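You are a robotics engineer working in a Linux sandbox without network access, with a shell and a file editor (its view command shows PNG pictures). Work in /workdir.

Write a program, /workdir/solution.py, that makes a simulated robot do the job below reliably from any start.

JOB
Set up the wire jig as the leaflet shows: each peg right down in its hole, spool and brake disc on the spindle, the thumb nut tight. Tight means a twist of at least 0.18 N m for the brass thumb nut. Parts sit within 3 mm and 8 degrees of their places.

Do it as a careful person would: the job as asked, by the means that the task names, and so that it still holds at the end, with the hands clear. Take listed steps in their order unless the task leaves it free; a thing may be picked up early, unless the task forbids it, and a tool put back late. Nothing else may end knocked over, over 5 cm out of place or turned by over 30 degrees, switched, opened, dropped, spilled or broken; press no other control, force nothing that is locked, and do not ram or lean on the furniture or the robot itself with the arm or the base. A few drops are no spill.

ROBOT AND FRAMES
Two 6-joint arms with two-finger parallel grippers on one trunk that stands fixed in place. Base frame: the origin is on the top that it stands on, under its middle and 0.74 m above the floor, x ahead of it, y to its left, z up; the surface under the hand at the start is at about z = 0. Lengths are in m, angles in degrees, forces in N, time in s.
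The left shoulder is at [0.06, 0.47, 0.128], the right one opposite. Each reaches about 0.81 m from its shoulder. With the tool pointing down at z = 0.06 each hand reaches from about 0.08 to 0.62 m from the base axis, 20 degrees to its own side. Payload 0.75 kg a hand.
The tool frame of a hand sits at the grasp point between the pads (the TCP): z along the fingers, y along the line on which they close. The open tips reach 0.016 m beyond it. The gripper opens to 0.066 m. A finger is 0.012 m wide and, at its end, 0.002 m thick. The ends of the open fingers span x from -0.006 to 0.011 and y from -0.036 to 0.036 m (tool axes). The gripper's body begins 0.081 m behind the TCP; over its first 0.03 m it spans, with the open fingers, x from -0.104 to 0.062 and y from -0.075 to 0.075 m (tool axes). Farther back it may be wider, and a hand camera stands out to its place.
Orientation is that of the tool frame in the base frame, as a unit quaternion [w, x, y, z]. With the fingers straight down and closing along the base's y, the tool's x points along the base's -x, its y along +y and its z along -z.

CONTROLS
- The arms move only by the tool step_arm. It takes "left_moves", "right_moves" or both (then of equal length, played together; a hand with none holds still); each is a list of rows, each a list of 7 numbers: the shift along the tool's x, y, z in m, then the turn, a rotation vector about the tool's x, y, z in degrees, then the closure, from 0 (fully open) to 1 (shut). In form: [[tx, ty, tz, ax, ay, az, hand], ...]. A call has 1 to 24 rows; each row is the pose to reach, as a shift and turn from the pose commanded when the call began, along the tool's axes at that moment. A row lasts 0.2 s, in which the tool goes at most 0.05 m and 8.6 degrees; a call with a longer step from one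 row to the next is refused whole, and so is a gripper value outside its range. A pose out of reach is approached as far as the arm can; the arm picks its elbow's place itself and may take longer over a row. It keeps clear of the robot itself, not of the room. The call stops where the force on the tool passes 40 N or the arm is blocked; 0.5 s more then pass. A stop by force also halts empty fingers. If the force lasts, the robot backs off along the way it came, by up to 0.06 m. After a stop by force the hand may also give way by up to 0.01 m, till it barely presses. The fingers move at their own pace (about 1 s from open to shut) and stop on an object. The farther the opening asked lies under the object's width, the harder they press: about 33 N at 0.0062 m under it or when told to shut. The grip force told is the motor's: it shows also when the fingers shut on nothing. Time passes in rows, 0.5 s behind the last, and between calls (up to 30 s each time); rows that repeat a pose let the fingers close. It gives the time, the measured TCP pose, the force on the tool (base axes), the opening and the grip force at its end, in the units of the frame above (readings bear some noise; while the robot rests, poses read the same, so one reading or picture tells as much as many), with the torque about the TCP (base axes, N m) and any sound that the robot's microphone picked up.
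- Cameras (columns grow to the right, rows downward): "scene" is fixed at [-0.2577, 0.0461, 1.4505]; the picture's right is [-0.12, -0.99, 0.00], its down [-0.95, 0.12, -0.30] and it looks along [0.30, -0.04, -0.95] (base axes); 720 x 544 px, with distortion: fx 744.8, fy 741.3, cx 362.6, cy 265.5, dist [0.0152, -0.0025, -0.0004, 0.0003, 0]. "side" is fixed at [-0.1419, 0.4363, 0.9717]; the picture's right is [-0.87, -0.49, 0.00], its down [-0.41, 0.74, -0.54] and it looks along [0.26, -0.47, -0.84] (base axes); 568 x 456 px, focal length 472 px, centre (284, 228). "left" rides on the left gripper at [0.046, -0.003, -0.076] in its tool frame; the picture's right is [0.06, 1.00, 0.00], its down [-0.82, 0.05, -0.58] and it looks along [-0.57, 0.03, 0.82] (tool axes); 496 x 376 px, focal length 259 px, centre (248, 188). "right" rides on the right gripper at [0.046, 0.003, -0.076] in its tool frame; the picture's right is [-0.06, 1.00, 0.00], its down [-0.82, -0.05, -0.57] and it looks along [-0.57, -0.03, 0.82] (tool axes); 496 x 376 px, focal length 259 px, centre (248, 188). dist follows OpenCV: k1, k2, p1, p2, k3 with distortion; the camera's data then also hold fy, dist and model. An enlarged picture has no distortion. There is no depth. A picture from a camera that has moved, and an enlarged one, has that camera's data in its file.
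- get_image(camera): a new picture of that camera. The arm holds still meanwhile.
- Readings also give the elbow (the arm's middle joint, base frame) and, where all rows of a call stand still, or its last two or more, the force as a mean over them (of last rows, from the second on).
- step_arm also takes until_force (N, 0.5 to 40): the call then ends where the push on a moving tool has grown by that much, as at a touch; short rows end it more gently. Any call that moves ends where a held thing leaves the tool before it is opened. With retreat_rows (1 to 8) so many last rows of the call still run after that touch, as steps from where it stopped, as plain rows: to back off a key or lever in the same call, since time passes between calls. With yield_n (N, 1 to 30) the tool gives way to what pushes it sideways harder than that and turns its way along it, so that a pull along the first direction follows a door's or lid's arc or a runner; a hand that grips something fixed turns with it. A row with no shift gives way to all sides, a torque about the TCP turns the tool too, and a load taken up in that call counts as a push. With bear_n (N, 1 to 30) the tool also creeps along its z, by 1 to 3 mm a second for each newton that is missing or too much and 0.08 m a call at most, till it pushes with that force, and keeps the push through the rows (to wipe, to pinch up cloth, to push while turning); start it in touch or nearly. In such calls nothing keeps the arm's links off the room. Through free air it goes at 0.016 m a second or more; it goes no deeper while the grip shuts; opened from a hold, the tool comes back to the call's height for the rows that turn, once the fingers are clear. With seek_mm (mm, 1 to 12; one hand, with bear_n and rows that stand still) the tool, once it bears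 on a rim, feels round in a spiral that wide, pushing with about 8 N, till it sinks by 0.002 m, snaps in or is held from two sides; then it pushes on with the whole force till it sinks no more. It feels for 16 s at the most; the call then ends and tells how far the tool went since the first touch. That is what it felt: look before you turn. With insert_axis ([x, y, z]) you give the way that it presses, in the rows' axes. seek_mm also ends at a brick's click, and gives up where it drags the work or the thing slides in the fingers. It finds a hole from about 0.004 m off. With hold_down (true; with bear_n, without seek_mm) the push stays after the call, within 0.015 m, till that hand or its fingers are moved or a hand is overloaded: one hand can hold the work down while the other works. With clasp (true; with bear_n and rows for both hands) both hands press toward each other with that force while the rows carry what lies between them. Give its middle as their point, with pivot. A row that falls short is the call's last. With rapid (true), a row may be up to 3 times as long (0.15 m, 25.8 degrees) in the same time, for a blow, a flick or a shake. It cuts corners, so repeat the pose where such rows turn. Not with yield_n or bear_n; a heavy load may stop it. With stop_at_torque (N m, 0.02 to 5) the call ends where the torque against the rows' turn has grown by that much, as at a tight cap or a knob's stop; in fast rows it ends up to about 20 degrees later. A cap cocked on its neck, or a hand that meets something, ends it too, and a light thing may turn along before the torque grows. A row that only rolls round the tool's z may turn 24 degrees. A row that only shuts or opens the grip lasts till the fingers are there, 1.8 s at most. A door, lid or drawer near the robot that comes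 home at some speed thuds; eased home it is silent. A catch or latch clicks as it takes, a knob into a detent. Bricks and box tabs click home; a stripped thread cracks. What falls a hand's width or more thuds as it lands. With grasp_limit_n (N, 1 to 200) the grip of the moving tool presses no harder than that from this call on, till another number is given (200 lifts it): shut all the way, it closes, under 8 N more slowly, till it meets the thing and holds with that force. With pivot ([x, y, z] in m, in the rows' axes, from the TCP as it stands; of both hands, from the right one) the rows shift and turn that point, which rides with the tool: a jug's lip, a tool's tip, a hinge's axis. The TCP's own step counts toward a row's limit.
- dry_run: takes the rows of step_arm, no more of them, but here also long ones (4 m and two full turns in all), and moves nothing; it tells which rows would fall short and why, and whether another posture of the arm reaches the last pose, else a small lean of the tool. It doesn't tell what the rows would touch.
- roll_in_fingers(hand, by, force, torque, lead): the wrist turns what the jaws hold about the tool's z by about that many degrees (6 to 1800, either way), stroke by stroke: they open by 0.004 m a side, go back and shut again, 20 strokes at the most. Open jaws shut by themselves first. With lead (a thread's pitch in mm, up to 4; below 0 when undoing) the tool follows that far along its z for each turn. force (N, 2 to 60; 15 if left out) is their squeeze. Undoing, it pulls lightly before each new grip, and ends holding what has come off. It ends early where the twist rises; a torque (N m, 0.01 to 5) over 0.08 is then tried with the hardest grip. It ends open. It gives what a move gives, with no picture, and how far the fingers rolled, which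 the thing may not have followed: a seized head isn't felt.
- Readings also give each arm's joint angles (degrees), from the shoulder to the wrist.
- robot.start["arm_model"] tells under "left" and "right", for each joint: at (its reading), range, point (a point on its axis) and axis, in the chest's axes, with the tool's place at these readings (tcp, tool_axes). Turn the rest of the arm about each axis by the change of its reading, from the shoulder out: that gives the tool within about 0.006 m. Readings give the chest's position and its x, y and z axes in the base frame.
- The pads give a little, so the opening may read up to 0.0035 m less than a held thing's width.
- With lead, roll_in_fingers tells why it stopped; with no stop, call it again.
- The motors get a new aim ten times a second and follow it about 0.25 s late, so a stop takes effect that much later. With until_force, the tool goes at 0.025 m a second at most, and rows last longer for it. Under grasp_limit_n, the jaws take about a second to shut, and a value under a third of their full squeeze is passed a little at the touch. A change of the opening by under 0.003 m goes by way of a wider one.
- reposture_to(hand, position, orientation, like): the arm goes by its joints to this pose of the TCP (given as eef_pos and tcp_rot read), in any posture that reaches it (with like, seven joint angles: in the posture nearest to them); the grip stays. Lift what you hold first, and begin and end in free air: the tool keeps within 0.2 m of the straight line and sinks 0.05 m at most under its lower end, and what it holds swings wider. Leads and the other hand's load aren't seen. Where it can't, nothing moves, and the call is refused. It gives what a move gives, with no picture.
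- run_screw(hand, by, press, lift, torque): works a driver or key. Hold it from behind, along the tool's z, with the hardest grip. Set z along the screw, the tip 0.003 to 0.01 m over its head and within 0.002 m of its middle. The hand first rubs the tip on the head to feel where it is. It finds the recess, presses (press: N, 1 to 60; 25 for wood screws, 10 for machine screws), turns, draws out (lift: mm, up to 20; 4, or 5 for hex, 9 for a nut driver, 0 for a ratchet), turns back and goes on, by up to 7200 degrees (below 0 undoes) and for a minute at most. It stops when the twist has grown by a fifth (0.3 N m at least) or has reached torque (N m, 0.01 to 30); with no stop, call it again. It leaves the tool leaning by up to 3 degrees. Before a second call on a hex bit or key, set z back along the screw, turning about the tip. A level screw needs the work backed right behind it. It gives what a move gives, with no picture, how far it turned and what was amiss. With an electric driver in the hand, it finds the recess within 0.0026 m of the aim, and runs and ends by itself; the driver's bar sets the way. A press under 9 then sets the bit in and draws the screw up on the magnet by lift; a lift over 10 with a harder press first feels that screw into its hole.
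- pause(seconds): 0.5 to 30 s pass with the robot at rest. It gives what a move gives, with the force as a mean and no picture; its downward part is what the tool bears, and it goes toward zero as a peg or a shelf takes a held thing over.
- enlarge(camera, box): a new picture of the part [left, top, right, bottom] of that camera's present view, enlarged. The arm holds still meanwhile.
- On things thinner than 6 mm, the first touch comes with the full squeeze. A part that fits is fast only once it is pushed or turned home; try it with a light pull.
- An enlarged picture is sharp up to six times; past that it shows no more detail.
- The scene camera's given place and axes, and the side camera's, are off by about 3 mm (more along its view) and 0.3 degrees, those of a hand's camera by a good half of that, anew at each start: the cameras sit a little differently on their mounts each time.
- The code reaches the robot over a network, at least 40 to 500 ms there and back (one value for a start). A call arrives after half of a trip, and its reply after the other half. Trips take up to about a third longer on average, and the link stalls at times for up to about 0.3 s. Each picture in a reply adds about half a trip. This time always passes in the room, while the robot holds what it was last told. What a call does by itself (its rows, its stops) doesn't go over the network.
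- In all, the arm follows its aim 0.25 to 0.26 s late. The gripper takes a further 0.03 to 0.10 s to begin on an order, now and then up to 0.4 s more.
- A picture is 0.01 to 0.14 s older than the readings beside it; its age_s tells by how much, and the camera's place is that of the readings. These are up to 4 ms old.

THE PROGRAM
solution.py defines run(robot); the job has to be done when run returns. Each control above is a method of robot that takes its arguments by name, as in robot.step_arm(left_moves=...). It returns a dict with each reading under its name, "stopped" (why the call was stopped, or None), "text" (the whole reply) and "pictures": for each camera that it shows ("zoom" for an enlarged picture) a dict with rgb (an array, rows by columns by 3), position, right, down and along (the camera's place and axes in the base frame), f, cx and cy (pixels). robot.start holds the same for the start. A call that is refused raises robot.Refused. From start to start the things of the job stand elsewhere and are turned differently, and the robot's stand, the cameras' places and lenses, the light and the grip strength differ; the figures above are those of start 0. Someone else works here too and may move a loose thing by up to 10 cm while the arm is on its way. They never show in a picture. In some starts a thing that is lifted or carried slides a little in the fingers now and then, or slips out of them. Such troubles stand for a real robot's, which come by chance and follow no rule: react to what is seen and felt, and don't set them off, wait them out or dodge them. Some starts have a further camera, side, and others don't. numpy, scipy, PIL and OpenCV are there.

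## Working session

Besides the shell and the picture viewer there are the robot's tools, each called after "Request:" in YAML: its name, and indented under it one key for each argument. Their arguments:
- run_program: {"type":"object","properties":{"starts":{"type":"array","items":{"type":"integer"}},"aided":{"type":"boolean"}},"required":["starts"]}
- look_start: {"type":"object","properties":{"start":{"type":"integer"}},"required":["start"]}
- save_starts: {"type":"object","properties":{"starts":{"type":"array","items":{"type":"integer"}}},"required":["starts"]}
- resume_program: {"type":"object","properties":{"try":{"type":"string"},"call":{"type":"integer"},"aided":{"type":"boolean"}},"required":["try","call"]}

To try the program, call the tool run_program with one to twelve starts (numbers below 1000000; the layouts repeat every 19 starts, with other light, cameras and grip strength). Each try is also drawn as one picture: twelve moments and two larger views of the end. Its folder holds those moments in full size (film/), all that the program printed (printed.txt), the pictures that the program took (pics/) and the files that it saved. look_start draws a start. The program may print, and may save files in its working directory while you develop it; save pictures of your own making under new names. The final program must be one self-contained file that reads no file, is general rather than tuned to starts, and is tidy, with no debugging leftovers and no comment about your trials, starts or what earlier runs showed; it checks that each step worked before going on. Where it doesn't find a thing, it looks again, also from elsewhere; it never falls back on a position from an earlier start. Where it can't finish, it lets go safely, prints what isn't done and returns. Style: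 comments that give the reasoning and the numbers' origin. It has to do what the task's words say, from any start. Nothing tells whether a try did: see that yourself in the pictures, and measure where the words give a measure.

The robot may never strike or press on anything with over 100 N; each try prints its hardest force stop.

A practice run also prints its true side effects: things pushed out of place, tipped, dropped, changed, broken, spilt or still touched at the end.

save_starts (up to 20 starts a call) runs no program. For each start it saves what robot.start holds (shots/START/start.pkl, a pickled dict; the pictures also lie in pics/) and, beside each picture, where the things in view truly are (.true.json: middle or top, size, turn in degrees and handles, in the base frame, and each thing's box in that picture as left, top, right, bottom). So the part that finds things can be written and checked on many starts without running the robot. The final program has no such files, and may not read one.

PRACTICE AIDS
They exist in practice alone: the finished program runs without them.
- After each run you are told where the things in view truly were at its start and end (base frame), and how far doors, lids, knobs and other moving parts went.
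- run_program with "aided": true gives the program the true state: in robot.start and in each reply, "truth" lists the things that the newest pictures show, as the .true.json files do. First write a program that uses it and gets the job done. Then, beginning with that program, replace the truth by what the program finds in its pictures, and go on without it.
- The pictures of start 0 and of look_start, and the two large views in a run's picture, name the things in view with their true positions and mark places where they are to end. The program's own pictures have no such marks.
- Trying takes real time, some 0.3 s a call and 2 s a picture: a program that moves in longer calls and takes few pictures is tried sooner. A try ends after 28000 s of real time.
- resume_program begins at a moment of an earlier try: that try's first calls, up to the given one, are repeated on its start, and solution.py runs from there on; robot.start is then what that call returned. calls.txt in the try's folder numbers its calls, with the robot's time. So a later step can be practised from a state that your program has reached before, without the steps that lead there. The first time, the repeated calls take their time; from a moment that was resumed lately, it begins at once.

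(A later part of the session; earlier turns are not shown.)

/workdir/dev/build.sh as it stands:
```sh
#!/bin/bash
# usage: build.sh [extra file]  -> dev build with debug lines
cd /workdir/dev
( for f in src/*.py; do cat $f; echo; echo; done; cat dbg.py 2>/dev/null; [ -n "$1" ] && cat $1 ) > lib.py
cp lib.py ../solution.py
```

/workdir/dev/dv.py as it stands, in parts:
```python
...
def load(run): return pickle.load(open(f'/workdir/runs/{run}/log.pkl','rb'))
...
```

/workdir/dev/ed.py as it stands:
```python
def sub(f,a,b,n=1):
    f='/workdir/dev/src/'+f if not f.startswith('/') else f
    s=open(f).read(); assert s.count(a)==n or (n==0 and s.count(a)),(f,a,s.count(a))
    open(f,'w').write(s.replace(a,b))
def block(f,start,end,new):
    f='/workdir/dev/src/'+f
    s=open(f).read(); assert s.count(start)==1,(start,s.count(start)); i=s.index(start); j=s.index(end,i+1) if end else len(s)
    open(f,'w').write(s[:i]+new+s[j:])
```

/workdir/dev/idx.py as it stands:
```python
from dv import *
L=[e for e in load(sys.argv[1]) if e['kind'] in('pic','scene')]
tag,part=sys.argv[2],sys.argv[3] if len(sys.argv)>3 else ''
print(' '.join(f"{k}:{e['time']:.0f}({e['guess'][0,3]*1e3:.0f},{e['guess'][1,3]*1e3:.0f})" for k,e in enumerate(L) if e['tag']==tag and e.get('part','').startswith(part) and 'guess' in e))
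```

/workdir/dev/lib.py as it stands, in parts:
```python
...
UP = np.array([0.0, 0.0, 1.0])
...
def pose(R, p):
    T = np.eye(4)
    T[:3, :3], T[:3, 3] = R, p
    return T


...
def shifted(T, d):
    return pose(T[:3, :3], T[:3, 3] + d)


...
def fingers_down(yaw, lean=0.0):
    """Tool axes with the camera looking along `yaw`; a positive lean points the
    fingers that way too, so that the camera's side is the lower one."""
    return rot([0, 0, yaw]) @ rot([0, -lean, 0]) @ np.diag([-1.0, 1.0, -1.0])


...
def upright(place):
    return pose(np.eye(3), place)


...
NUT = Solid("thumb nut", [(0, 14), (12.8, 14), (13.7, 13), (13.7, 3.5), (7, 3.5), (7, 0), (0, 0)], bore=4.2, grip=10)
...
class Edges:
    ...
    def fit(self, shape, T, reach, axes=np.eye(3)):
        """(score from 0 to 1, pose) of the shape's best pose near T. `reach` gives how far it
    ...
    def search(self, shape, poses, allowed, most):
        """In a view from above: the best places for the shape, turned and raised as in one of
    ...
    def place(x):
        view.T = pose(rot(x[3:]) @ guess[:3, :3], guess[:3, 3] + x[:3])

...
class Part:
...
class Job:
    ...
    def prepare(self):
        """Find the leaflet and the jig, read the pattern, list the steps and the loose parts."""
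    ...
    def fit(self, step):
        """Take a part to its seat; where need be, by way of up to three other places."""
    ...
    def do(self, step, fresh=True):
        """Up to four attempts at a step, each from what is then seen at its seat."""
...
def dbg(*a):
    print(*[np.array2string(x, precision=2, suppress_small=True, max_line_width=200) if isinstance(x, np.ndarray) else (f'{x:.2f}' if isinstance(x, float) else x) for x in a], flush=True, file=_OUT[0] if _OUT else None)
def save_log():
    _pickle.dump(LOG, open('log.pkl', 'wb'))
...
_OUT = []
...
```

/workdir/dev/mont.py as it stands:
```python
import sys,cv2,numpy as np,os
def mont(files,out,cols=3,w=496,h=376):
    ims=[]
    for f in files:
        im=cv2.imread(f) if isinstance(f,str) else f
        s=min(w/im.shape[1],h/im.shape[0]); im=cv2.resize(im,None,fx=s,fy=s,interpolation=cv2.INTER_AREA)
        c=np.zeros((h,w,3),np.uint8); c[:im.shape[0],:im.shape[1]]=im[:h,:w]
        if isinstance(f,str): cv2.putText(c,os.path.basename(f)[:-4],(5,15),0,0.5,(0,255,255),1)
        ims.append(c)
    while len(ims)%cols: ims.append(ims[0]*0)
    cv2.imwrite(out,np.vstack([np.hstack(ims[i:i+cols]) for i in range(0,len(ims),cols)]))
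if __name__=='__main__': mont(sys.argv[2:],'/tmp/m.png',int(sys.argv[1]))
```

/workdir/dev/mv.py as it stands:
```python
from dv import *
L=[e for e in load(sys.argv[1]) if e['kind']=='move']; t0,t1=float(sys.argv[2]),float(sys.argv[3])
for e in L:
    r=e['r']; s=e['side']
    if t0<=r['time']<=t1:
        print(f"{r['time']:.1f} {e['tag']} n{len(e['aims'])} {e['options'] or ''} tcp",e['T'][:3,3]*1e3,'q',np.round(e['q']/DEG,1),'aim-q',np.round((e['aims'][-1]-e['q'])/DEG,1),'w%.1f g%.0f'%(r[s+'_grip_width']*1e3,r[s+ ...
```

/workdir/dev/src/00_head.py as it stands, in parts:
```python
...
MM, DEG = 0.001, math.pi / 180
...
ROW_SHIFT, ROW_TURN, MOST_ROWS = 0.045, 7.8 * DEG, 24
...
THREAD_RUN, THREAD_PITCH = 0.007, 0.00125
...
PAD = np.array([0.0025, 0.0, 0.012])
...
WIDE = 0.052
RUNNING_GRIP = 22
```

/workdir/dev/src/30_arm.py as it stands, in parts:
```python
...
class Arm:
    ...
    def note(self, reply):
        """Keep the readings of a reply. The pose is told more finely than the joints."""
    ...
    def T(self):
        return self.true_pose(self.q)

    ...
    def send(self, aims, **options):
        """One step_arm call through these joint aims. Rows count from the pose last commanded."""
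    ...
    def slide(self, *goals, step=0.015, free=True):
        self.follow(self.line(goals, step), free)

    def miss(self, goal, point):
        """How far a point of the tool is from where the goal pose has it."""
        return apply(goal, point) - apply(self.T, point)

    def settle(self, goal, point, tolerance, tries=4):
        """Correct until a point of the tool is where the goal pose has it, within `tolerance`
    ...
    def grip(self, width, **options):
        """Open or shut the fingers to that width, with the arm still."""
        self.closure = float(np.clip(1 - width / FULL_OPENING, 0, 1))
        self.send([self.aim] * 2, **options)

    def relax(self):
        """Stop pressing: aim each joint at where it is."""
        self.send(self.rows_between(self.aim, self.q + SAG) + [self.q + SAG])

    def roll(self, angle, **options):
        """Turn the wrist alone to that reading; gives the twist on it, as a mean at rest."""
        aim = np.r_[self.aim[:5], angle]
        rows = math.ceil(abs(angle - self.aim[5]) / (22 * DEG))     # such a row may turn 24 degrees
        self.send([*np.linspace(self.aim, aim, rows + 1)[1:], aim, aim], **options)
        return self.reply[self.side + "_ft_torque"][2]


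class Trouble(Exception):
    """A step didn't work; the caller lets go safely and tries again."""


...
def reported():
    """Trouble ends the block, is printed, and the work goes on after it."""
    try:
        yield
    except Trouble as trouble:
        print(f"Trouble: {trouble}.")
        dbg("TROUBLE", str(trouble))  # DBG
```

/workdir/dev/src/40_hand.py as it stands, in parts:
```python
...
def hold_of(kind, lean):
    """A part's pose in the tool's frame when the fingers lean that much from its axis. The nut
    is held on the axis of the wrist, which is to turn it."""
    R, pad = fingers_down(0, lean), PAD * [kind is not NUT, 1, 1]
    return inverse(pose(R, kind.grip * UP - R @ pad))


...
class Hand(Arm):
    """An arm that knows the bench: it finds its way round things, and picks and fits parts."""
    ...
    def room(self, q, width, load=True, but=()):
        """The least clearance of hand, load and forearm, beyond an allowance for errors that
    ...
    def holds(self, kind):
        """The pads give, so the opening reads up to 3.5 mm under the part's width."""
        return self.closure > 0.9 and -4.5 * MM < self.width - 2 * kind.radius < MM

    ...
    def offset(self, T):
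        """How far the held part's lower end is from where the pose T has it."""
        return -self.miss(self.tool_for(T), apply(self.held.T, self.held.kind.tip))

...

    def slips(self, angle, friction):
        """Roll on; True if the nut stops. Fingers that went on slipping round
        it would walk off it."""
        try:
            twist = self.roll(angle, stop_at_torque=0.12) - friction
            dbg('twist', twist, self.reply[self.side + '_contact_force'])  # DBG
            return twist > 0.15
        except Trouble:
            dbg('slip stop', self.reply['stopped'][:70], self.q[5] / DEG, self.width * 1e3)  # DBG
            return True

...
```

```bash
cd /workdir/dev; python3 - <<'E'
from dv import *
L=[e for e in load('020_start194') if e['kind']=='move' and e['side']=='right']
i=max(k for k,e in enumerate(L) if e['options'].get('grasp_limit_n')==200)
print(L[i+3]['r']['text'])
for e in L[i-8:i+18]:
    r=e['r']; s='right'
    print(f"{r['time']:.1f} n{len(e['aims'])} tcp",np.round(e['T'][:3,3]*1e3,1),'q6 %.2f'%(e['q'][5]/DEG),'aim-q %.2f'%((e['aims'][-1]-e['q'])[5]/DEG),'w%.1f g%.1f'%(r[s+'_grip_width']*1e3,r[s+'_finger_force']),'tz',r[s+'_ft_torque'],(r['stopped'] or '')[:60])
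E
cat ../runs/018_start38/dbg.txt | cut -c1-110 | tail -45
```

```text
time: 683.7
left_eef_pos: [0.2318, 0.463, 0.2394]
left_tcp_rot: [0.018, -0.002, 1.0, -0.007]
left_contact_force: [-0.5, -0.6, 0.0]
left_mean force: [0.22, -0.14, 0.26]
left_ft_torque: [0.04, 0.03, -0.04]
left_grip_width: 0.0661
left_finger_force: 0.1
left_joint angles: [1.5, -37.1, 0.0, 120.3, 0.7, 94.7, 1.8]
left_elbow: [-0.0729, 0.4738, 0.4031]
right_eef_pos: [0.2805, -0.146, 0.0777]
right_tcp_rot: [0.004, 0.969, 0.247, 0.0]
right_contact_force: [-0.4, -1.7, -1.3]
right_mean force: [0.13, -1.55, -0.92]
right_ft_torque: [0.02, -0.2, 0.32]
right_grip_width: 0.0261
right_finger_force: 33.1
right_joint angles: [55.9, 12.5, 0.0, 103.3, -0.4, 64.5, -152.5]
right_elbow: [0.129, -0.368, 0.4078]
right joints allow a turn about the tool's z of: [320.0, -20.0]
chest position: [0.0, -0.0, 0.128]
chest axes: [[1.0, 0.0, -0.0001], [0.0, 1.0, 0.0], [0.0001, 0.0, 1.0]]
666.7 n1 tcp [ 275.3 -137.9   77.2] q6 -157.28 aim-q 0.01 w27.0 g19.1 tz [-0.04, -0.05, -0.01] 
670.1 n17 tcp [ 273.5 -141.2   75.8] q6 2.03 aim-q 155.20 w25.8 g15.2 tz [0.07, -0.09, -0.33] stopped in row 9 (right hand): the torque grew by the amount
671.2 n2 tcp [ 273.6 -141.3   75.8] q6 1.58 aim-q 0.45 w25.8 g17.0 tz [-0.23, 0.02, -0.16] 
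672.7 n2 tcp [ 276.3 -138.7   76.1] q6 1.83 aim-q 0.20 w51.9 g0.1 tz [-0.05, 0.1, -0.04] 
675.4 n10 tcp [ 275.6 -138.3   76.4] q6 -158.13 aim-q 0.36 w51.9 g0.1 tz [-0.08, -0.06, -0.09] 
676.3 n1 tcp [ 278.6 -133.    77.2] q6 -159.06 aim-q 0.56 w51.9 g0.1 tz [-0.11, 0.02, -0.05] 
677.2 n1 tcp [ 278.2 -134.9   77.9] q6 -158.61 aim-q 0.57 w51.9 g0.0 tz [0.1, -0.02, 0.07] 
678.3 n2 tcp [ 279.7 -134.1   78.3] q6 -158.71 aim-q 0.10 w51.9 g0.0 tz [-0.03, 0.06, 0.01] 
679.8 n2 tcp [ 280.2 -134.6   78.2] q6 -158.72 aim-q 0.11 w26.1 g32.8 tz [-0.17, 0.05, 0.02] 
681.1 n3 tcp [ 280.2 -134.6   78.2] q6 -156.49 aim-q 0.88 w26.1 g32.9 tz [-0.04, 0.15, 0.27] 
682.4 n3 tcp [ 280.1 -134.9   78.2] q6 -154.34 aim-q 0.73 w26.1 g32.9 tz [-0.26, 0.09, 0.28] 
683.7 n3 tcp [ 279.8 -135.1   78.3] q6 -152.55 aim-q 0.94 w26.1 g33.1 tz [0.02, -0.2, 0.32] 
685.0 n3 tcp [ 279.5 -135.2   78.4] q6 -150.96 aim-q 1.35 w26.1 g33.3 tz [0.01, -0.17, 0.35] 
686.3 n3 tcp [ 280.  -135.2   78.4] q6 -148.03 aim-q 0.42 w25.8 g33.1 tz [-0.03, 0.05, 0.18] 
687.6 n3 tcp [ 280.5 -135.    78.5] q6 -146.41 aim-q 0.80 w25.8 g33.1 tz [0.2, -0.08, 0.28] 
688.9 n3 tcp [ 280.9 -135.    78.4] q6 -143.85 aim-q 0.24 w25.2 g32.4 tz [-0.04, 0.1, 0.12] 
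690.2 n3 tcp [ 281.3 -135.1   78.4] q6 -142.37 aim-q 0.75 w24.9 g33.2 tz [0.03, -0.12, 0.2] 
691.5 n3 tcp [ 282.  -135.6   78.5] q6 -140.51 aim-q 0.90 w24.9 g32.8 tz [-0.01, -0.06, 0.23] 
692.8 n3 tcp [ 282.5 -135.7   78.5] q6 -138.42 aim-q 0.81 w24.4 g33.0 tz [-0.05, 0.01, 0.25] 
694.1 n3 tcp [ 282.7 -135.7   78.5] q6 -136.56 aim-q 0.95 w24.4 g33.0 tz [-0.08, -0.05, 0.23] 
695.4 n3 tcp [ 283.2 -135.8   78.6] q6 -134.46 aim-q 0.85 w24.4 g33.1 tz [0.18, -0.07, 0.27] 
696.7 n3 tcp [ 283.8 -135.8   78.5] q6 -132.49 aim-q 0.88 w24.1 g33.1 tz [0.2, -0.17, 0.24] 
698.0 n3 tcp [ 284.2 -136.    78.5] q6 -130.83 aim-q 1.22 w23.8 g33.3 tz [-0.07, -0.02, 0.27] 
699.6 n3 tcp [ 292.2 -136.2   81.9] q6 -128.39 aim-q 0.78 w0.0 g23.6 tz [-0.01, -0.04, -0.03] stopped in row 3 (right hand): the held thing left the tool;
700.7 n2 tcp [ 292.3 -136.5   82. ] q6 -128.36 aim-q -0.03 w0.0 g23.2 tz [0.15, -0.06, 0.0] 
702.4 n2 tcp [ 292.3 -136.5   82.1] q6 -128.40 aim-q 0.01 w11.9 g0.1 tz [0.03, -0.05, -0.01] 
light q6 -106.5 nut (167.0, 0.061) tz 0.07 w 0.0267 g 8.9 [0.1729, -0.1407] right joints allow a turn about th
light q6 -97.2 nut (158.0, 0.061) tz 0.18 w 0.0267 g 8.6 [0.173, -0.1409] right joints allow a turn about the 
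light q6 -86.5 nut (147.0, 0.061) tz -0.01 w 0.0267 g 9.0 [0.173, -0.141] right joints allow a turn about the 
light q6 -76.9 nut (137.0, 0.061) tz 0.15 w 0.0267 g 8.9 [0.1729, -0.1411] right joints allow a turn about the
light q6 -67.0 nut (127.0, 0.061) tz 0.17 w 0.0267 g 9.7 [0.1729, -0.1413] right joints allow a turn about the
light q6 -56.5 nut (117.0, 0.061) tz 0.05 w 0.0267 g 9.0 [0.1728, -0.1414] right joints allow a turn about the
light q6 -46.9 nut (107.0, 0.061) tz 0.21 w 0.0267 g 9.3 [0.1727, -0.1414] right joints allow a turn about the
light q6 -37.1 nut (98.0, 0.061) tz 0.19 w 0.0267 g 8.7 [0.1725, -0.1415] right joints allow a turn about the 
light q6 -27.2 nut (88.0, 0.061) tz 0.24 w 0.0267 g 8.8 [0.1724, -0.1416] right joints allow a turn about the 
light q6 -17.3 nut (84.0, 0.061) tz 0.24 w 0.027 g 10.6 [0.172, -0.1418] right joints allow a turn about the t
light q6 -6.9 nut (84.0, 0.061) tz 0.26 w 0.0267 g 9.5 [0.1713, -0.1439] right joints allow a turn about the t
light q6 3.2 nut (84.0, 0.061) tz 0.1 w 0.0267 g 9.4 [0.1708, -0.1438] right joints allow a turn about the too
light q6 12.3 nut (84.0, 0.061) tz 0.29 w 0.027 g 9.5 [0.171, -0.1426] right joints allow a turn about the too
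open q6 -46.0 nut (83.0, 0.061) tz -0.12 w 0.0459 g 0.0 [0.1712, -0.1427] right joints allow a turn about the 
hard q6 -46.0 nut (84.0, 0.061) tz -0.15 w 0.0267 g 33.1 [0.1729, -0.142] right joints allow a turn about the 
hard q6 -45.2 nut (83.0, 0.061) tz 0.26 w 0.0267 g 33.1 [0.1729, -0.142] right joints allow a turn about the t
hard q6 -43.3 nut (81.0, 0.061) tz 0.35 w 0.0267 g 33.0 [0.1729, -0.1421] right joints allow a turn about the 
hard q6 -41.3 nut (79.0, 0.061) tz 0.39 w 0.0267 g 33.1 [0.1728, -0.1421] right joints allow a turn about the 
hard q6 -39.5 nut (77.0, 0.061) tz 0.44 w 0.0267 g 33.1 [0.1728, -0.1421] right joints allow a turn about the 
hard q6 -37.5 nut (75.0, 0.061) tz 0.45 w 0.0267 g 33.0 [0.1727, -0.1421] right joints allow a turn about the 
hard q6 -35.6 nut (73.0, 0.061) tz 0.53 w 0.0267 g 33.0 [0.1727, -0.1422] right joints allow a turn about the 
hard q6 -33.6 nut (72.0, 0.061) tz 0.54 w 0.0267 g 33.2 [0.1727, -0.1425] right joints allow a turn about the 
hard q6 -31.5 nut (72.0, 0.061) tz 0.53 w 0.0267 g 33.0 [0.1728, -0.1428] right joints allow a turn about the 
hard q6 -29.0 nut (72.0, 0.061) tz 0.27 w 0.0267 g 33.0 [0.1725, -0.1433] right joints allow a turn about the 
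hard q6 -27.2 nut (72.0, 0.061) tz 0.31 w 0.0264 g 33.0 [0.1724, -0.1437] right joints allow a turn about the 
hard q6 -25.4 nut (71.0, 0.061) tz 0.47 w 0.0264 g 32.5 [0.1725, -0.1439] right joints allow a turn about the 
hard q6 -23.7 nut (70.0, 0.061) tz 0.58 w 0.0264 g 32.8 [0.1724, -0.1441] right joints allow a turn about the 
hard q6 -21.6 nut (70.0, 0.061) tz 0.43 w 0.0261 g 33.3 [0.1722, -0.1444] right joints allow a turn about the 
hard q6 -19.8 nut (69.0, 0.061) tz 0.42 w 0.0261 g 32.8 [0.172, -0.1449] right joints allow a turn about the t
hard q6 -17.3 nut (69.0, 0.061) tz 0.4 w 0.0258 g 33.3 [0.1718, -0.1454] right joints allow a turn about the t
hard q6 -15.5 nut (69.0, 0.061) tz 0.44 w 0.0258 g 33.5 [0.1718, -0.1457] right joints allow a turn about the 
hard q6 -13.0 nut (69.0, 0.061) tz 0.46 w 0.0258 g 32.7 [0.1717, -0.1462] right joints allow a turn about the 
hard q6 -12.0 nut (68.0, 0.061) tz 0.54 w 0.0258 g 32.6 [0.1714, -0.1465] right joints allow a turn about the 
hard q6 -9.2 nut (68.0, 0.061) tz 0.35 w 0.0255 g 33.0 [0.1713, -0.147] right joints allow a turn about the to
hard q6 -7.8 nut (68.0, 0.061) tz 0.68 w 0.0252 g 32.7 [0.1712, -0.1471] right joints allow a turn about the t
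hard q6 -5.9 nut (66.0, 0.061) tz 0.77 w 0.0252 g 32.8 [0.171, -0.1471] right joints allow a turn about the to
hard q6 -3.8 nut (64.0, 0.061) tz 0.69 w 0.0252 g 32.8 [0.1707, -0.1469] right joints allow a turn about the t
hard q6 -2.2 nut (63.0, 0.061) tz 0.75 w 0.0252 g 32.5 [0.1705, -0.1469] right joints allow a turn about the t
hard q6 -0.2 nut (61.0, 0.061) tz 0.87 w 0.0252 g 32.7 [0.1703, -0.1469] right joints allow a turn about the t
hard q6 1.7 nut (60.0, 0.061) tz 0.93 w 0.0252 g 33.2 [0.1699, -0.1474] right joints allow a turn about the to
hard q6 4.0 nut (58.0, 0.061) tz 0.85 w 0.0252 g 32.8 [0.1696, -0.1473] right joints allow a turn about the to
hard q6 6.7 nut (58.0, 0.061) tz 0.4 w 0.0255 g 32.8 [0.1694, -0.1467] right joints allow a turn about the too
hard q6 8.9 nut (58.0, 0.061) tz 0.38 w 0.0255 g 32.7 [0.1695, -0.1462] right joints allow a turn about the to
hard q6 10.9 nut (58.0, 0.061) tz 0.48 w 0.0255 g 33.5 [0.1697, -0.1455] right joints allow a turn about the t
hard q6 12.1 nut (57.0, 0.061) tz 0.6 w 0.0255 g 33.2 [0.1697, -0.1453] right joints allow a turn about the to
```

```bash
cd /workdir/dev; grep -h "^stroke" ../runs/020_start*/dbg.txt ../runs/019*/dbg.txt | python3 -c "
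import sys,re,numpy as np
A=[];B=[]
for l in sys.stdin:
    m=re.search(r'\[(.*)\]',l); v=np.array(m.group(1).split(),float); (A if 'True' in l else B).append(v)
A=np.array(A);B=np.array(B); print('snug',A.round(1).tolist()); print('run std',B.std(0),B.mean(0),np.abs(B).max(0))
"; python3 mv.py 020_start205 596 660 | cut -c1-210
```

```text
snug [[-1.3, -1.2, -2.1], [-2.0, -0.5, -3.3], [-2.9, -1.3, -2.2], [-3.9, -2.4, -2.2], [-1.0, -1.8, -0.0], [-0.3, -0.2, -0.8], [1.1, 0.7, 0.5], [-0.9, -1.0, -1.6], [-0.6, -0.6, -2.1], [-0.6, -0.3, -0.6], [-0.4, -0.4, 1.4], [-3.8, -3.2, -4.2], [1.8, 1.6, 1.2], [-0.2, -0.3, -0.2], [-0.7, -0.5, -0.7], [1.1, 0.7, -1.8], [-0.7, -0.6, -1.8]]
run std [0.70357037 0.54601272 0.87519816] [ 0.01106195 -0.02044248 -0.20309735] [2.02 1.57 2.8 ]
598.1 thread n17  tcp [330.28 -42.93  78.51] q [  57.8   32.4   71.3    0.9   76.4 -158.7] aim-q [ 0.  -0.7  0.1  0.1 -0.3 -0.5] w52.2 g0 F [1.2, 1.5, -0.5] tz -0.09 
598.9 thread n1  tcp [329.07 -43.34  76.19] q [  57.8   32.3   71.9    1.2   75.9 -158.7] aim-q [ 0.  -0.6  0.3  0.1 -0.2 -0.4] w52.2 g0 F [3.3, 5.2, 0.8] tz -0.04 
599.8 thread n1  tcp [329.88 -43.43  76.81] q [  57.8   32.4   71.7    0.9   76.  -158.7] aim-q [-0.   0.  -0.5  0.   0.  -0.4] w52.2 g0 F [-5.7, -8.9, -0.2] tz -0.02 
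600.8 thread n2  tcp [329.68 -43.93  76.91] q [  57.8   32.4   71.7    0.9   76.2 -158.7] aim-q [ 0.  -0.7  0.   0.  -0.3 -0. ] w52.2 g0 F [-0.8, 0.0, -0.7] tz 0.02 
602.2 thread n2 {'grasp_limit_n': 22} tcp [329.38 -43.73  77.  ] q [  57.8   32.3   71.8    1.    76.1 -158.6] aim-q [-0.  -0.6 -0.1 -0.1 -0.2 -0.1] w26.6 g22 F [0.4, 2.9, -0.5] tz -0.04 
603.1 thread n1  tcp [329.38 -43.73  76.9 ] q [  57.8   32.2   71.9    1.1   76.  -158.7] aim-q [ 0.   0.1  0.5 -0.1 -0.4  0.1] w26.6 g22 F [2.5, 2.0, 6.1] tz 0.14 
606.1 thread n17 {'stop_at_torque': 0.12} tcp [319.8  -44.3   73.85] q [58.5 32.1 72.7  1.7 76.5 52.7] aim-q [ -0.7   0.2  -0.3  -0.7  -0.9 103. ] w23.4 g22 F [0.8, 2.8, 5.0] tz -0.25 stopped in row 11 (right h
607.2 thread n2  tcp [309.84 -45.99  71.1 ] q [59.1 32.1 73.3  2.2 77.6 52.1] aim-q [-0.7 -0.7 -0.6 -0.6 -1.1  0.6] w0.0 g18 F [0.5, 0.7, 1.8] tz 0.1 stopped in row 2 (right hand): the held thing left the tool;
608.2 thread n2  tcp [309.74 -46.3   71.2 ] q [59.1 32.  73.4  2.2 77.5 52.1] aim-q [ 0.  -0.6 -0.1  0.  -0.1  0. ] w0.0 g17 F [3.4, 3.3, -1.9] tz 0.04 
609.4 thread n2  tcp [309.74 -46.2   71.4 ] q [59.1 32.  73.4  2.2 77.6 52.1] aim-q [ 0.  -0.6 -0.   0.  -0.1  0. ] w11.9 g0 F [1.8, 2.3, -1.5] tz 0.05 
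610.9 thread n4  tcp [309.46 -46.52  90.89] q [59.2 30.7 71.8  2.2 80.2 52.1] aim-q [-0.  -0.9 -0.6  0.1  0.  -0. ] w11.9 g0 F [0.7, 0.6, -5.3] tz 0.06 
612.1 thread n3  tcp [309.49 -46.27 125.58] q [59.1 29.4 67.4  2.2 85.8 52.1] aim-q [ 0.  -0.8 -0.6 -0.1  0.1  0.4] w11.9 g0 F [0.2, 0.9, -4.5] tz 0.04 
614.6 verify n9  tcp [295.57 -91.74 116.45] q [58.2 12.5 96.   0.9 61.6  3.7] aim-q [-0.4 -0.9  0.6 -0.1 -0.6 -0.6] w66.1 g0 F [5.0, 9.8, 0.4] tz -0.07 
618.2 verify n6  tcp [328.87 -42.25 128.72] q [57.8 30.2 65.3  1.4 84.3  0.8] aim-q [-0.3  0.2 -0.7 -0.1  0.3 -0.3] w43.0 g0 F [-6.6, -9.4, -2.6] tz -0.03 
620.9 verify n3  tcp [329.05 -44.69  99.95] q [57.8 30.8 69.8  1.  79.4  0.7] aim-q [ 0.   0.4 -0.  -0.1 -0.   0.1] w43.0 g0 F [0.2, 1.1, 3.0] tz -0.03 
622.3 verify n4  tcp [329.02 -44.05  76.24] q [57.7 32.1 72.3  1.2 75.7  0.7] aim-q [ 0.   0.2 -0.   0.1  0.1  0. ] w43.0 g0 F [0.2, 1.0, 2.9] tz -0.02 
623.3 verify n2  tcp [328.62 -43.85  75.94] q [57.8 32.1 72.3  1.2 75.6  0.7] aim-q [-0.1 -0.7 -0.  -0.  -0.  -0. ] w43.0 g0 F [0.8, 1.0, -1.8] tz -0.08 
624.8 verify n2 {'grasp_limit_n': 200} tcp [329.22 -44.15  76.04] q [57.7 32.1 72.3  1.2 75.7  0.6] aim-q [ 0.  -0.7 -0.  -0.  -0.1  0. ] w26.9 g22 F [0.7, 0.1, -0.3] tz -0.05 
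625.9 verify n2 {'grasp_limit_n': 22} tcp [329.22 -44.15  76.04] q [57.7 32.1 72.3  1.2 75.7  0.6] aim-q [ 0.  -0.7 -0.  -0.  -0.1  0. ] w26.9 g22 F [0.1, 1.4, -0.2] tz -0.08 
627.2 verify n10 {'stop_at_torque': 0.12} tcp [324.84 -45.94  76.12] q [58.  32.  72.4  1.4 76.6 31. ] aim-q [ -0.2  -0.6  -0.2  -0.1  -1.  124.6] w25.5 g22 F [0.7, 2.5, 6.4] tz -0.25 stopped in row 3 (right ha
628.2 verify n2  tcp [324.84 -45.94  76.22] q [58.  32.  72.4  1.4 76.6 30.8] aim-q [-0.  -0.7  0.   0.  -0.1  0.2] w25.5 g22 F [2.2, 4.9, 2.4] tz -0.23 
629.7 verify n2  tcp [327.12 -42.73  76.33] q [57.9 32.  72.4  1.4 75.5 30.7] aim-q [ 0.  -0.7  0.  -0.   1.   0.3] w52.5 g0 F [3.4, 5.6, -0.9] tz -0.07 
632.5 verify n11  tcp [326.83 -43.05  76.52] q [  57.9   31.9   72.5    1.4   75.5 -159.9] aim-q [ 0.1 -0.6 -0.1 -0.1  1.   0.6] w52.5 g0 F [1.5, 3.1, -1.9] tz -0.09 
633.3 verify n1  tcp [331.51 -41.67  79.94] q [  57.6   31.9   71.7    1.3   75.4 -160.8] aim-q [-0.1  0.4 -0.6 -0.3  0.7  0.5] w52.5 g0 F [-6.2, -6.8, -1.2] tz -0.11 
634.2 verify n1  tcp [332.81 -41.17  80.15] q [  57.6   32.    71.7    1.    75.2 -160.2] aim-q [ 0.4  0.4 -0.5 -0.1  0.9  0.4] w52.5 g0 F [-3.4, -4.2, 0.8] tz 0.04 
635.2 verify n2  tcp [333.21 -40.57  80.87] q [  57.7   32.    71.6    0.9   75.2 -160.1] aim-q [-0.1 -0.7  0.1  0.1 -0.  -0.1] w52.5 g0 F [-2.1, -2.8, -2.0] tz -0.05 
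636.6 verify n2 {'grasp_limit_n': 200} tcp [333.4  -40.17  80.86] q [  57.6   31.9   71.7    1.    74.9 -160.1] aim-q [-0.  -0.6 -0.   0.   0.2 -0. ] w26.2 g22 F [-5.5, -7.6, -0.3] tz -0.04 
637.9 verify n3  tcp [333.2  -40.47  80.96] q [  57.6   31.9   71.6    1.    75.  -157.7] aim-q [-0.  -0.6  0.   0.1  0.1  0.5] w26.2 g22 F [-4.4, -7.7, 0.7] tz 0.19 
639.1 verify n3  tcp [333.1  -40.57  80.96] q [  57.6   31.9   71.6    1.    75.1 -155.9] aim-q [-0.  -0.7  0.1  0.  -0.   0.8] w26.2 g22 F [-3.5, -6.8, -0.3] tz 0.22 
640.5 verify n3  tcp [334.6  -40.07  80.98] q [  57.6   32.    71.5    0.7   74.9 -153.3] aim-q [-0.  -0.7  0.2  0.3  0.2  0.1] w25.2 g22 F [-0.1, -0.1, 0.3] tz -0.01 
641.7 verify n3  tcp [335.1  -40.27  80.98] q [  57.6   32.    71.5    0.7   74.9 -151.2] aim-q [ 0.  -0.7  0.2  0.3  0.2 -0. ] w24.8 g22 F [0.1, -2.2, -0.5] tz 0.01 
642.9 verify n3  tcp [335.59 -40.27  80.98] q [  57.5   32.    71.5    0.8   74.8 -149.2] aim-q [ 0.1 -0.7  0.2  0.3  0.3  0.1] w24.5 g22 F [0.4, 0.8, -0.7] tz 0.02 
644.1 verify n3  tcp [335.99 -39.87  81.08] q [  57.5   32.    71.4    0.7   74.7 -147.7] aim-q [ 0.1 -0.8  0.3  0.4  0.4  0.5] w24.1 g22 F [0.8, 0.6, 0.2] tz 0.08 
645.4 verify n3  tcp [336.49 -39.87  81.19] q [  57.5   32.1   71.3    0.6   74.8 -145.7] aim-q [ 0.1 -0.8  0.4  0.4  0.3  0.5] w24.1 g22 F [2.2, 1.0, -0.1] tz 0.08 
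646.6 verify n3  tcp [336.89 -40.08  81.38] q [  57.4   32.1   71.2    0.7   74.9 -143.9] aim-q [ 0.2 -0.8  0.5  0.4  0.2  0.7] w23.8 g22 F [-5.4, -8.0, -0.2] tz 0.21 
647.8 verify n3  tcp [337.39 -40.18  81.38] q [  57.4   32.1   71.1    0.6   74.9 -141.7] aim-q [ 0.2 -0.9  0.5  0.4  0.2  0.6] w23.4 g22 F [-4.0, -7.5, -0.7] tz 0.19 
649.1 verify n3  tcp [344.18 -41.92  84.7 ] q [  56.7   32.1   70.6    0.4   75.1 -139.7] aim-q [ 0.9 -0.8  1.1  0.6  0.   0.5] w0.0 g17 F [0.0, -0.7, -0.2] tz 0.06 stopped in row 3 (right hand): the held thing
650.2 verify n2  tcp [344.28 -41.83  84.8 ] q [  56.7   32.1   70.5    0.4   75.1 -139.7] aim-q [ 0.  -0.7  0.1 -0.  -0.1  0. ] w0.0 g17 F [2.6, 3.8, -1.7] tz 0.01 
651.8 verify n2  tcp [344.37 -41.72  85.1 ] q [  56.7   32.    70.6    0.4   74.9 -139.7] aim-q [ 0.  -0.6 -0.1  0.   0.   0. ] w52.2 g0 F [1.6, 3.1, -1.7] tz -0.01 
652.9 verify n2  tcp [331.42 -42.67  79.24] q [  57.6   32.1   71.6    1.1   75.8 -138.8] aim-q [0.4 0.2 0.5 0.2 0.3 0.3] w52.2 g0 F [1.0, 2.5, 2.1] tz 0.09 
654.1 verify n3  tcp [329.13 -43.58  78.52] q [  57.6   32.1   71.7    1.5   76.3 -159.4] aim-q [ 0.3  0.1  0.4 -0.2 -0.2  0. ] w52.2 g0 F [1.6, 1.4, 2.2] tz 0.01 
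654.9 verify n1  tcp [331.03 -43.47  79.05] q [  57.6   32.1   71.7    1.    75.9 -159.1] aim-q [ 0.3  0.3 -0.5 -0.1 -0.2  0.2] w52.2 g0 F [-3.6, -8.7, -0.9] tz 0.07 
655.8 verify n1  tcp [330.72 -42.68  79.43] q [  57.6   32.1   71.6    1.3   76.  -159.2] aim-q [ 0.3  0.2 -0.4  0.1  0.2 -0.3] w52.2 g0 F [-1.5, -4.1, 0.6] tz -0.06 
656.8 verify n2  tcp [330.52 -42.88  79.53] q [  57.6   32.1   71.5    1.4   76.1 -159.2] aim-q [ 0.  -0.7  0.  -0.1 -0.2  0. ] w52.2 g0 F [2.4, 2.1, -0.4] tz 0.04 
658.2 verify n2 {'grasp_limit_n': 22} tcp [330.42 -42.88  79.53] q [  57.6   32.1   71.6    1.4   76.1 -159.2] aim-q [ 0.  -0.7  0.  -0.1 -0.2  0. ] w26.2 g22 F [1.7, 3.6, -0.2] tz 0.0 
659.0 verify n1  tcp [330.42 -42.87  79.53] q [  57.6   32.    71.7    1.3   76.  -159.2] aim-q [-0.   0.1  0.5  0.1 -0.4 -0. ] w26.2 g22 F [2.5, 3.5, 5.9] tz 0.04 
660.0 verify n17 {'stop_at_torque': 0.12} tcp [336.18 -39.68  80.06] q [  57.4   32.    71.7    1.    74.3 -152.6] aim-q [  0.2   0.1   0.5   0.4   1.3 308.2] w24.5 g22 F [1.5, 1.2, 0.6] tz -0.31 stopped in row
```

```bash
cd /workdir/dev; python3 - <<'E'
from dv import *
import glob,os
for d in sorted(glob.glob('/workdir/runs/0[12][690]_*')):
    n=os.path.basename(d)
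    if n[:3] not in('016','019','020'): continue
    L=[e for e in load(n) if e['kind']=='move']
    g={s:max([e['r'][s+'_finger_force'] for e in L if e['side']==s]) for s in('left','right')}
    print(n,g)
E
ls ../runs/020_start205/pics | tail -30 | head -5; python3 idx.py 020_start205 thread thumb;  python3 idx.py 020_start205 pick thumb
```

```text
016_start19 {'left': 33.7, 'right': 33.6}
016_start3 {'left': 33.8, 'right': 33.8}
019_start5 {'left': 24.7, 'right': 24.5}
019_start54 {'left': 23.7, 'right': 23.7}
019_start7 {'left': 33.9, 'right': 33.6}
019_start9 {'left': 33.9, 'right': 33.8}
020_start191 {'left': 28.6, 'right': 28.4}
020_start192 {'left': 34.0, 'right': 33.5}
020_start193 {'left': 26.8, 'right': 26.7}
020_start194 {'left': 33.5, 'right': 33.5}
020_start196 {'left': 33.7, 'right': 33.4}
020_start198 {'left': 33.7, 'right': 33.7}
020_start200 {'left': 25.7, 'right': 25.7}
020_start201 {'left': 29.6, 'right': 29.4}
020_start202 {'left': 24.1, 'right': 23.6}
020_start203 {'left': 33.7, 'right': 33.7}
020_start204 {'left': 29.8, 'right': 29.6}
020_start205 {'left': 22.8, 'right': 22.9}
631_zoom.json
631_zoom.png
632_left.json
632_left.png
633_zoom.json
101:483(330,-45) 102:489(330,-43)
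99:467(478,-334)
```

```bash
cd /workdir/dev
python3 - <<'E'
from ed import *
block('30_arm.py','    def roll(self','class Trouble','''    def roll(self, angle, pace=22 * DEG, **options):
        """Turn the wrist alone to that reading, by `pace` a row at most (24 degrees are allowed)."""
        aim = np.r_[self.aim[:5], angle]
        self.send(np.linspace(self.aim, aim, math.ceil(abs(angle - self.aim[5]) / pace) + 2)[1:], **options)

    def resisted(self, angle, twist):
        """Roll on as slowly as one call allows; True if it ended as the twist grew by that much."""
        try:
            self.roll(angle, (abs(angle - self.aim[5]) + DEG) / (MOST_ROWS - 1), stop_at_torque=twist)
        except Trouble:
            if "torque" not in (self.reply["stopped"] or ""):
                raise
            return True
        return False


''')
block('40_hand.py','    def slips(self',None,'''    def wrist_range(self, step):
        """How far the wrist can turn that way with open fingers."""
        q = self.q.copy()
        while abs(q[5] + step) < 160 * DEG and self.room(np.r_[q[:5], q[5] + step], WIDE, load=False) > 0:
            q[5] += step
        return q[5]

    def regrip(self, place, angle, force):
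        """Let the nut go, turn the wrist to that reading and take the nut anew. Fingers that
        slip round it walk off to one side, so they are centred each time."""
        def centred():
            return pose(fingers_down(math.atan2(self.T[1, 1], self.T[0, 1]) - math.pi / 2),
                        place + (NUT.grip + PAD[2]) * UP)

        self.relax()
        self.grip(WIDE)
        self.settle(centred(), PAD, 3 * MM)
        self.roll(angle)
        goal = centred()
        self.settle(goal, PAD, 0.8 * MM, tries=5)
        self.relax()
        self.grip(0, grasp_limit_n=force)
        dbg('stroke', force, place[2] * 1e3, self.miss(goal, PAD) * 1e3, self.width * 1e3, angle / DEG)  # DBG
        if not self.holds(NUT):
            raise Trouble("the fingers didn't shut on the thumb nut")

    def screw_down(self, seat):
        """Run the nut, which is held on the spindle, down in strokes of the wrist, and tighten it."""
        low, high = self.wrist_range(-5 * DEG), self.wrist_range(5 * DEG)
        run = THREAD_PITCH * max(high - low, 1) / (2 * math.pi)
        left = np.clip(self.offset(seat)[2], 0, THREAD_RUN)
        self.held = None
        self.grip(0, grasp_limit_n=RUNNING_GRIP)
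        for _ in range(math.ceil(2.5 * THREAD_RUN / run)):
            if self.resisted(high, SNUG):
                break
            self.regrip(seat[:3, 3] + left * UP, low, RUNNING_GRIP)
            self.slide(shifted(self.T, -1.5 * MM * UP), free=False)     # a thread takes only if pressed
            left = max(0, left - run)
        dbg('snug', self.q[5] / DEG, self.width * 1e3, self.miss(upright(seat[:3, 3]), 0 * UP) * 1e3)  # DBG
        for k, twist in enumerate(TWISTS):
            self.regrip(seat[:3, 3], (low + high) / 2 + (k - 3) * 11 * DEG, 200)
            start = self.q[5]  # DBG
            if self.resisted(self.q[5] + 18 * DEG, twist):
                dbg('tight', k, twist, (self.q[5] - start) / DEG, self.width * 1e3, self.reply[self.side + '_ft_torque'][2])  # DBG
                return
            dbg('not tight', k, twist, self.width * 1e3, self.reply[self.side + '_ft_torque'][2])  # DBG
        raise Trouble("the thumb nut doesn't come tight")
''')
sub('00_head.py','RUNNING_GRIP = 22\n','RUNNING_GRIP = 20\nSNUG, TWISTS = 0.12, (0.32, 0.29, 0.26, 0.24, 0.22, 0.22)\n')
E
cat > x_nut.py <<'E'
def run(robot):
  _OUT.append(open('dbg.txt','w'))
  try:
    job = Job(robot); job.prepare(); job.steps = job.steps[-3:]
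    job.do(job.steps[0]); job.do(job.steps[1])
    def yaw(h):
        g=robot.get_image(camera=h.side); t=g['truth']; t=t['things'] if isinstance(t,dict) else t
        n=[x for x in t if 'nut' in x['name']]
        return n[0]['yaw'] if n else float('nan')
    def tz(h,n=3): return float(np.mean([h.note(robot.pause(seconds=0.5))[h.side+'_ft_torque'][2] for _ in range(n)]))
    old=Hand.screw_down; oldres=Hand.resisted
    def res(h,angle,twist):
        q0=h.q[5]; y0=yaw(h); r=oldres(h,angle,twist)
        dbg('X res',twist,r,'rolled',(h.q[5]-q0)/DEG,'yaw',float(y0),float(yaw(h)),'tz',tz(h),'w',h.width*1e3,'g',float(h.reply[h.side+'_finger_force']),(h.reply.get('sound') or '')); return r
    Hand.resisted=res
    def sd(h,seat):
        old(h,seat); dbg('X END',float(yaw(h))); p=seat[:3,3]
        def loosen(a):
            h.regrip(p,20*DEG,200); h.roll((20-a)*DEG,2*DEG); dbg('X loosened',float(yaw(h)),'tz',tz(h))
        loosen(30); h.regrip(p,0,200)
        for k in range(16):
            h.roll(h.aim[5]+2*DEG); t=tz(h); dbg('X cal',float(yaw(h)),t,h.q[5]/DEG,h.width*1e3)
            if t>.33: break
        for k in range(3):
            loosen(30); h.regrip(p,(-120+47*k)*DEG,200); h.held=Part(NUT,hold_of(NUT,0))
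            old(h,seat); dbg('X END',float(yaw(h)))
    Hand.screw_down=sd
    with reported(): job.fit(job.steps[2])
  finally: save_log()
E
./build.sh x_nut.py
```

```text
(no output)
```

Request:
run_program:
  starts: [205,54,193,194]
  aided: true

```text
start 205: the program ran to its end; ended at 947 s after 726 calls; force stops 0; side effects: none; picture: runs/021_start205/film.png
truly, at the start (base frame, m): large black peg middle [0.405, 0.35, 0.025], turned -74.0 degrees; large black peg middle [0.481, 0.268, 0.025], turned -74.0 degrees; medium red peg middle [0.371, 0.288, 0.025], turned -74.0 degrees; medium red peg middle [0.453, 0.364, 0.025], turned -74.0 degrees; medium red peg middle [0.433, 0.254, 0.025], turned -74.0 degrees; small white peg middle [0.357, 0.336, 0.025], turned -74.0 degrees; small white peg middle [0.467, 0.316, 0.025], turned -74.0 degrees; small white peg middle [0.385, 0.24, 0.025], turned -74.0 degrees; small white peg middle [0.419, 0.302, 0.025], turned -74.0 degrees; jig wire spool middle [0.274, -0.169, 0.013], turned -24.0 degrees; brake disc middle [0.449, -0.131, 0.005], turned -94.0 degrees; brass thumb nut middle [0.474, -0.333, 0.007], turned 38.0 degrees; brass wire spool middle [0.63, -0.445, 0.013], turned -90.0 degrees; copper wire spool middle [0.66, -0.365, 0.013], turned -90.0 degrees; peg block middle [0.419, 0.302, 0.011], turned -74.0 degrees; panel block middle [0.455, -0.85, 0.009], turned -90.0 degrees
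truly, at the end (base frame, m): large black peg middle [0.405, 0.35, 0.025], turned -74.0 degrees; large black peg middle [0.481, 0.268, 0.025], turned -74.0 degrees; medium red peg middle [0.371, 0.288, 0.025], turned -74.0 degrees; medium red peg middle [0.453, 0.364, 0.025], turned -74.0 degrees; medium red peg middle [0.433, 0.254, 0.025], turned -74.0 degrees; small white peg middle [0.357, 0.336, 0.025], turned -74.0 degrees; small white peg middle [0.467, 0.316, 0.025], turned -74.0 degrees; small white peg middle [0.385, 0.24, 0.025], turned -74.0 degrees; small white peg middle [0.419, 0.302, 0.025], turned -74.0 degrees; jig wire spool middle [0.325, -0.043, 0.031], turned -24.0 degrees; brake disc middle [0.325, -0.043, 0.049], turned 168.0 degrees; brass thumb nut middle [0.325, -0.043, 0.061], turned 57.0 degrees; leaflet middle [0.629, 0.065, 0.133], turned -90.0 degrees; peg block middle [0.419, 0.302, 0.011], turned -74.0 degrees

start 54: the program ran to its end; ended at 893 s after 671 calls; force stops 0; side effects: none; picture: runs/021_start54/film.png
truly, at the start (base frame, m): large black peg middle [0.12, 0.26, 0.025], turned -102.0 degrees; large black peg middle [0.149, 0.152, 0.025], turned -102.0 degrees; medium red peg middle [0.061, 0.221, 0.025], turned -102.0 degrees; medium red peg middle [0.169, 0.25, 0.025], turned -102.0 degrees; medium red peg middle [0.1, 0.162, 0.025], turned -102.0 degrees; small white peg middle [0.071, 0.27, 0.025], turned -102.0 degrees; small white peg middle [0.159, 0.201, 0.025], turned -102.0 degrees; small white peg middle [0.051, 0.172, 0.025], turned -102.0 degrees; small white peg middle [0.11, 0.211, 0.025], turned -102.0 degrees; jig wire spool middle [0.113, -0.245, 0.013], turned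 -93.0 degrees; brake disc middle [0.344, -0.333, 0.005], turned 61.0 degrees; brass thumb nut middle [0.042, -0.303, 0.007], turned -139.0 degrees; brass wire spool middle [0.48, -0.545, 0.013], turned -90.0 degrees; copper wire spool middle [0.51, -0.465, 0.013], turned -90.0 degrees; peg block middle [0.11, 0.211, 0.011], turned -102.0 degrees; leaflet middle [0.388, -0.078, 0.133], turned -89.0 degrees
truly, at the end (base frame, m): large black peg middle [0.12, 0.26, 0.025], turned -102.0 degrees; large black peg middle [0.149, 0.152, 0.025], turned -102.0 degrees; medium red peg middle [0.061, 0.221, 0.025], turned -102.0 degrees; medium red peg middle [0.169, 0.25, 0.025], turned -102.0 degrees; medium red peg middle [0.1, 0.162, 0.025], turned -102.0 degrees; small white peg middle [0.071, 0.27, 0.025], turned -102.0 degrees; small white peg middle [0.159, 0.201, 0.025], turned -102.0 degrees; small white peg middle [0.051, 0.172, 0.025], turned -102.0 degrees; small white peg middle [0.11, 0.211, 0.025], turned -102.0 degrees; jig wire spool middle [0.175, -0.143, 0.031], turned -91.0 degrees; brake disc middle [0.175, -0.143, 0.049], turned -90.0 degrees; brass thumb nut middle [0.175, -0.143, 0.061], turned -179.0 degrees; leaflet middle [0.388, -0.078, 0.133], turned -89.0 degrees; peg block middle [0.11, 0.211, 0.011], turned -102.0 degrees

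start 193: the program ran to its end; ended at 921 s after 589 calls; force stops 0; side effects: none; picture: runs/021_start193/film.png
truly, at the start (base frame, m): large black peg middle [0.329, 0.305, 0.025], turned -78.0 degrees; large black peg middle [0.398, 0.217, 0.025], turned -78.0 degrees; medium red peg middle [0.29, 0.246, 0.025], turned -78.0 degrees; medium red peg middle [0.378, 0.315, 0.025], turned -78.0 degrees; medium red peg middle [0.35, 0.207, 0.025], turned -78.0 degrees; small white peg middle [0.28, 0.294, 0.025], turned -78.0 degrees; small white peg middle [0.388, 0.266, 0.025], turned -78.0 degrees; small white peg middle [0.322, 0.139, 0.006], turned 11.0 degrees; small white peg middle [0.339, 0.256, 0.025], turned -78.0 degrees; jig wire spool middle [0.198, -0.316, 0.013], turned 34.0 degrees; brake disc middle [0.368, -0.321, 0.005], turned 31.0 degrees; brass thumb nut middle [0.208, -0.432, 0.007], turned -78.0 degrees; leaflet middle [0.543, -0.059, 0.133], turned -90.0 degrees; peg block middle [0.339, 0.256, 0.011], turned -78.0 degrees
truly, at the end (base frame, m): large black peg middle [0.329, 0.305, 0.025], turned -78.0 degrees; large black peg middle [0.398, 0.217, 0.025], turned -78.0 degrees; medium red peg middle [0.29, 0.246, 0.025], turned -78.0 degrees; medium red peg middle [0.378, 0.315, 0.025], turned -78.0 degrees; medium red peg middle [0.35, 0.207, 0.025], turned -78.0 degrees; small white peg middle [0.28, 0.294, 0.025], turned -78.0 degrees; small white peg middle [0.388, 0.266, 0.025], turned -78.0 degrees; small white peg middle [0.322, 0.139, 0.006], turned 11.0 degrees; small white peg middle [0.339, 0.256, 0.025], turned -78.0 degrees; jig wire spool middle [0.275, -0.143, 0.031], turned 48.0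 degrees; brake disc middle [0.275, -0.143, 0.049], turned 78.0 degrees; brass thumb nut middle [0.275, -0.143, 0.061], turned -60.0 degrees; leaflet middle [0.543, -0.059, 0.133], turned -90.0 degrees; peg block middle [0.339, 0.256, 0.011], turned -78.0 degrees

start 194: the program ran to its end; ended at 689 s after 493 calls; force stops 0; side effects: none; picture: runs/021_start194/film.png
truly, at the start (base frame, m): large black peg middle [0.204, 0.292, 0.025], turned -121.0 degrees; large black peg middle [0.196, 0.181, 0.025], turned -121.0 degrees; medium red peg middle [0.135, 0.274, 0.025], turned -121.0 degrees; medium red peg middle [0.247, 0.267, 0.025], turned -121.0 degrees; medium red peg middle [0.153, 0.206, 0.025], turned -121.0 degrees; small white peg middle [0.161, 0.317, 0.025], turned -121.0 degrees; small white peg middle [0.221, 0.224, 0.025], turned -121.0 degrees; small white peg middle [0.11, 0.231, 0.025], turned -121.0 degrees; small white peg middle [0.178, 0.249, 0.025], turned -121.0 degrees; jig wire spool middle [0.254, -0.267, 0.013], turned -134.0 degrees; brake disc middle [0.373, -0.217, 0.005], turned 152.0 degrees; brass thumb nut middle [0.451, -0.396, 0.007], turned -131.0 degrees; leaflet middle [0.534, -0.067, 0.133], turned -91.0 degrees; peg block middle [0.178, 0.249, 0.011], turned -121.0 degrees
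truly, at the end (base frame, m): large black peg middle [0.204, 0.292, 0.025], turned -121.0 degrees; large black peg middle [0.196, 0.181, 0.025], turned -121.0 degrees; medium red peg middle [0.135, 0.274, 0.025], turned -121.0 degrees; medium red peg middle [0.247, 0.267, 0.025], turned -121.0 degrees; medium red peg middle [0.153, 0.206, 0.025], turned -121.0 degrees; small white peg middle [0.161, 0.317, 0.025], turned -121.0 degrees; small white peg middle [0.221, 0.224, 0.025], turned -121.0 degrees; small white peg middle [0.11, 0.231, 0.025], turned -121.0 degrees; small white peg middle [0.178, 0.249, 0.025], turned -121.0 degrees; jig wire spool middle [0.275, -0.143, 0.031], turned -119.0 degrees; brake disc middle [0.275, -0.143, 0.049], turned 166.0 degrees; brass thumb nut middle [0.275, -0.143, 0.061], turned -107.0 degrees; leaflet middle [0.534, -0.067, 0.133], turned -91.0 degrees; peg block middle [0.178, 0.249, 0.011], turned -121.0 degrees
```

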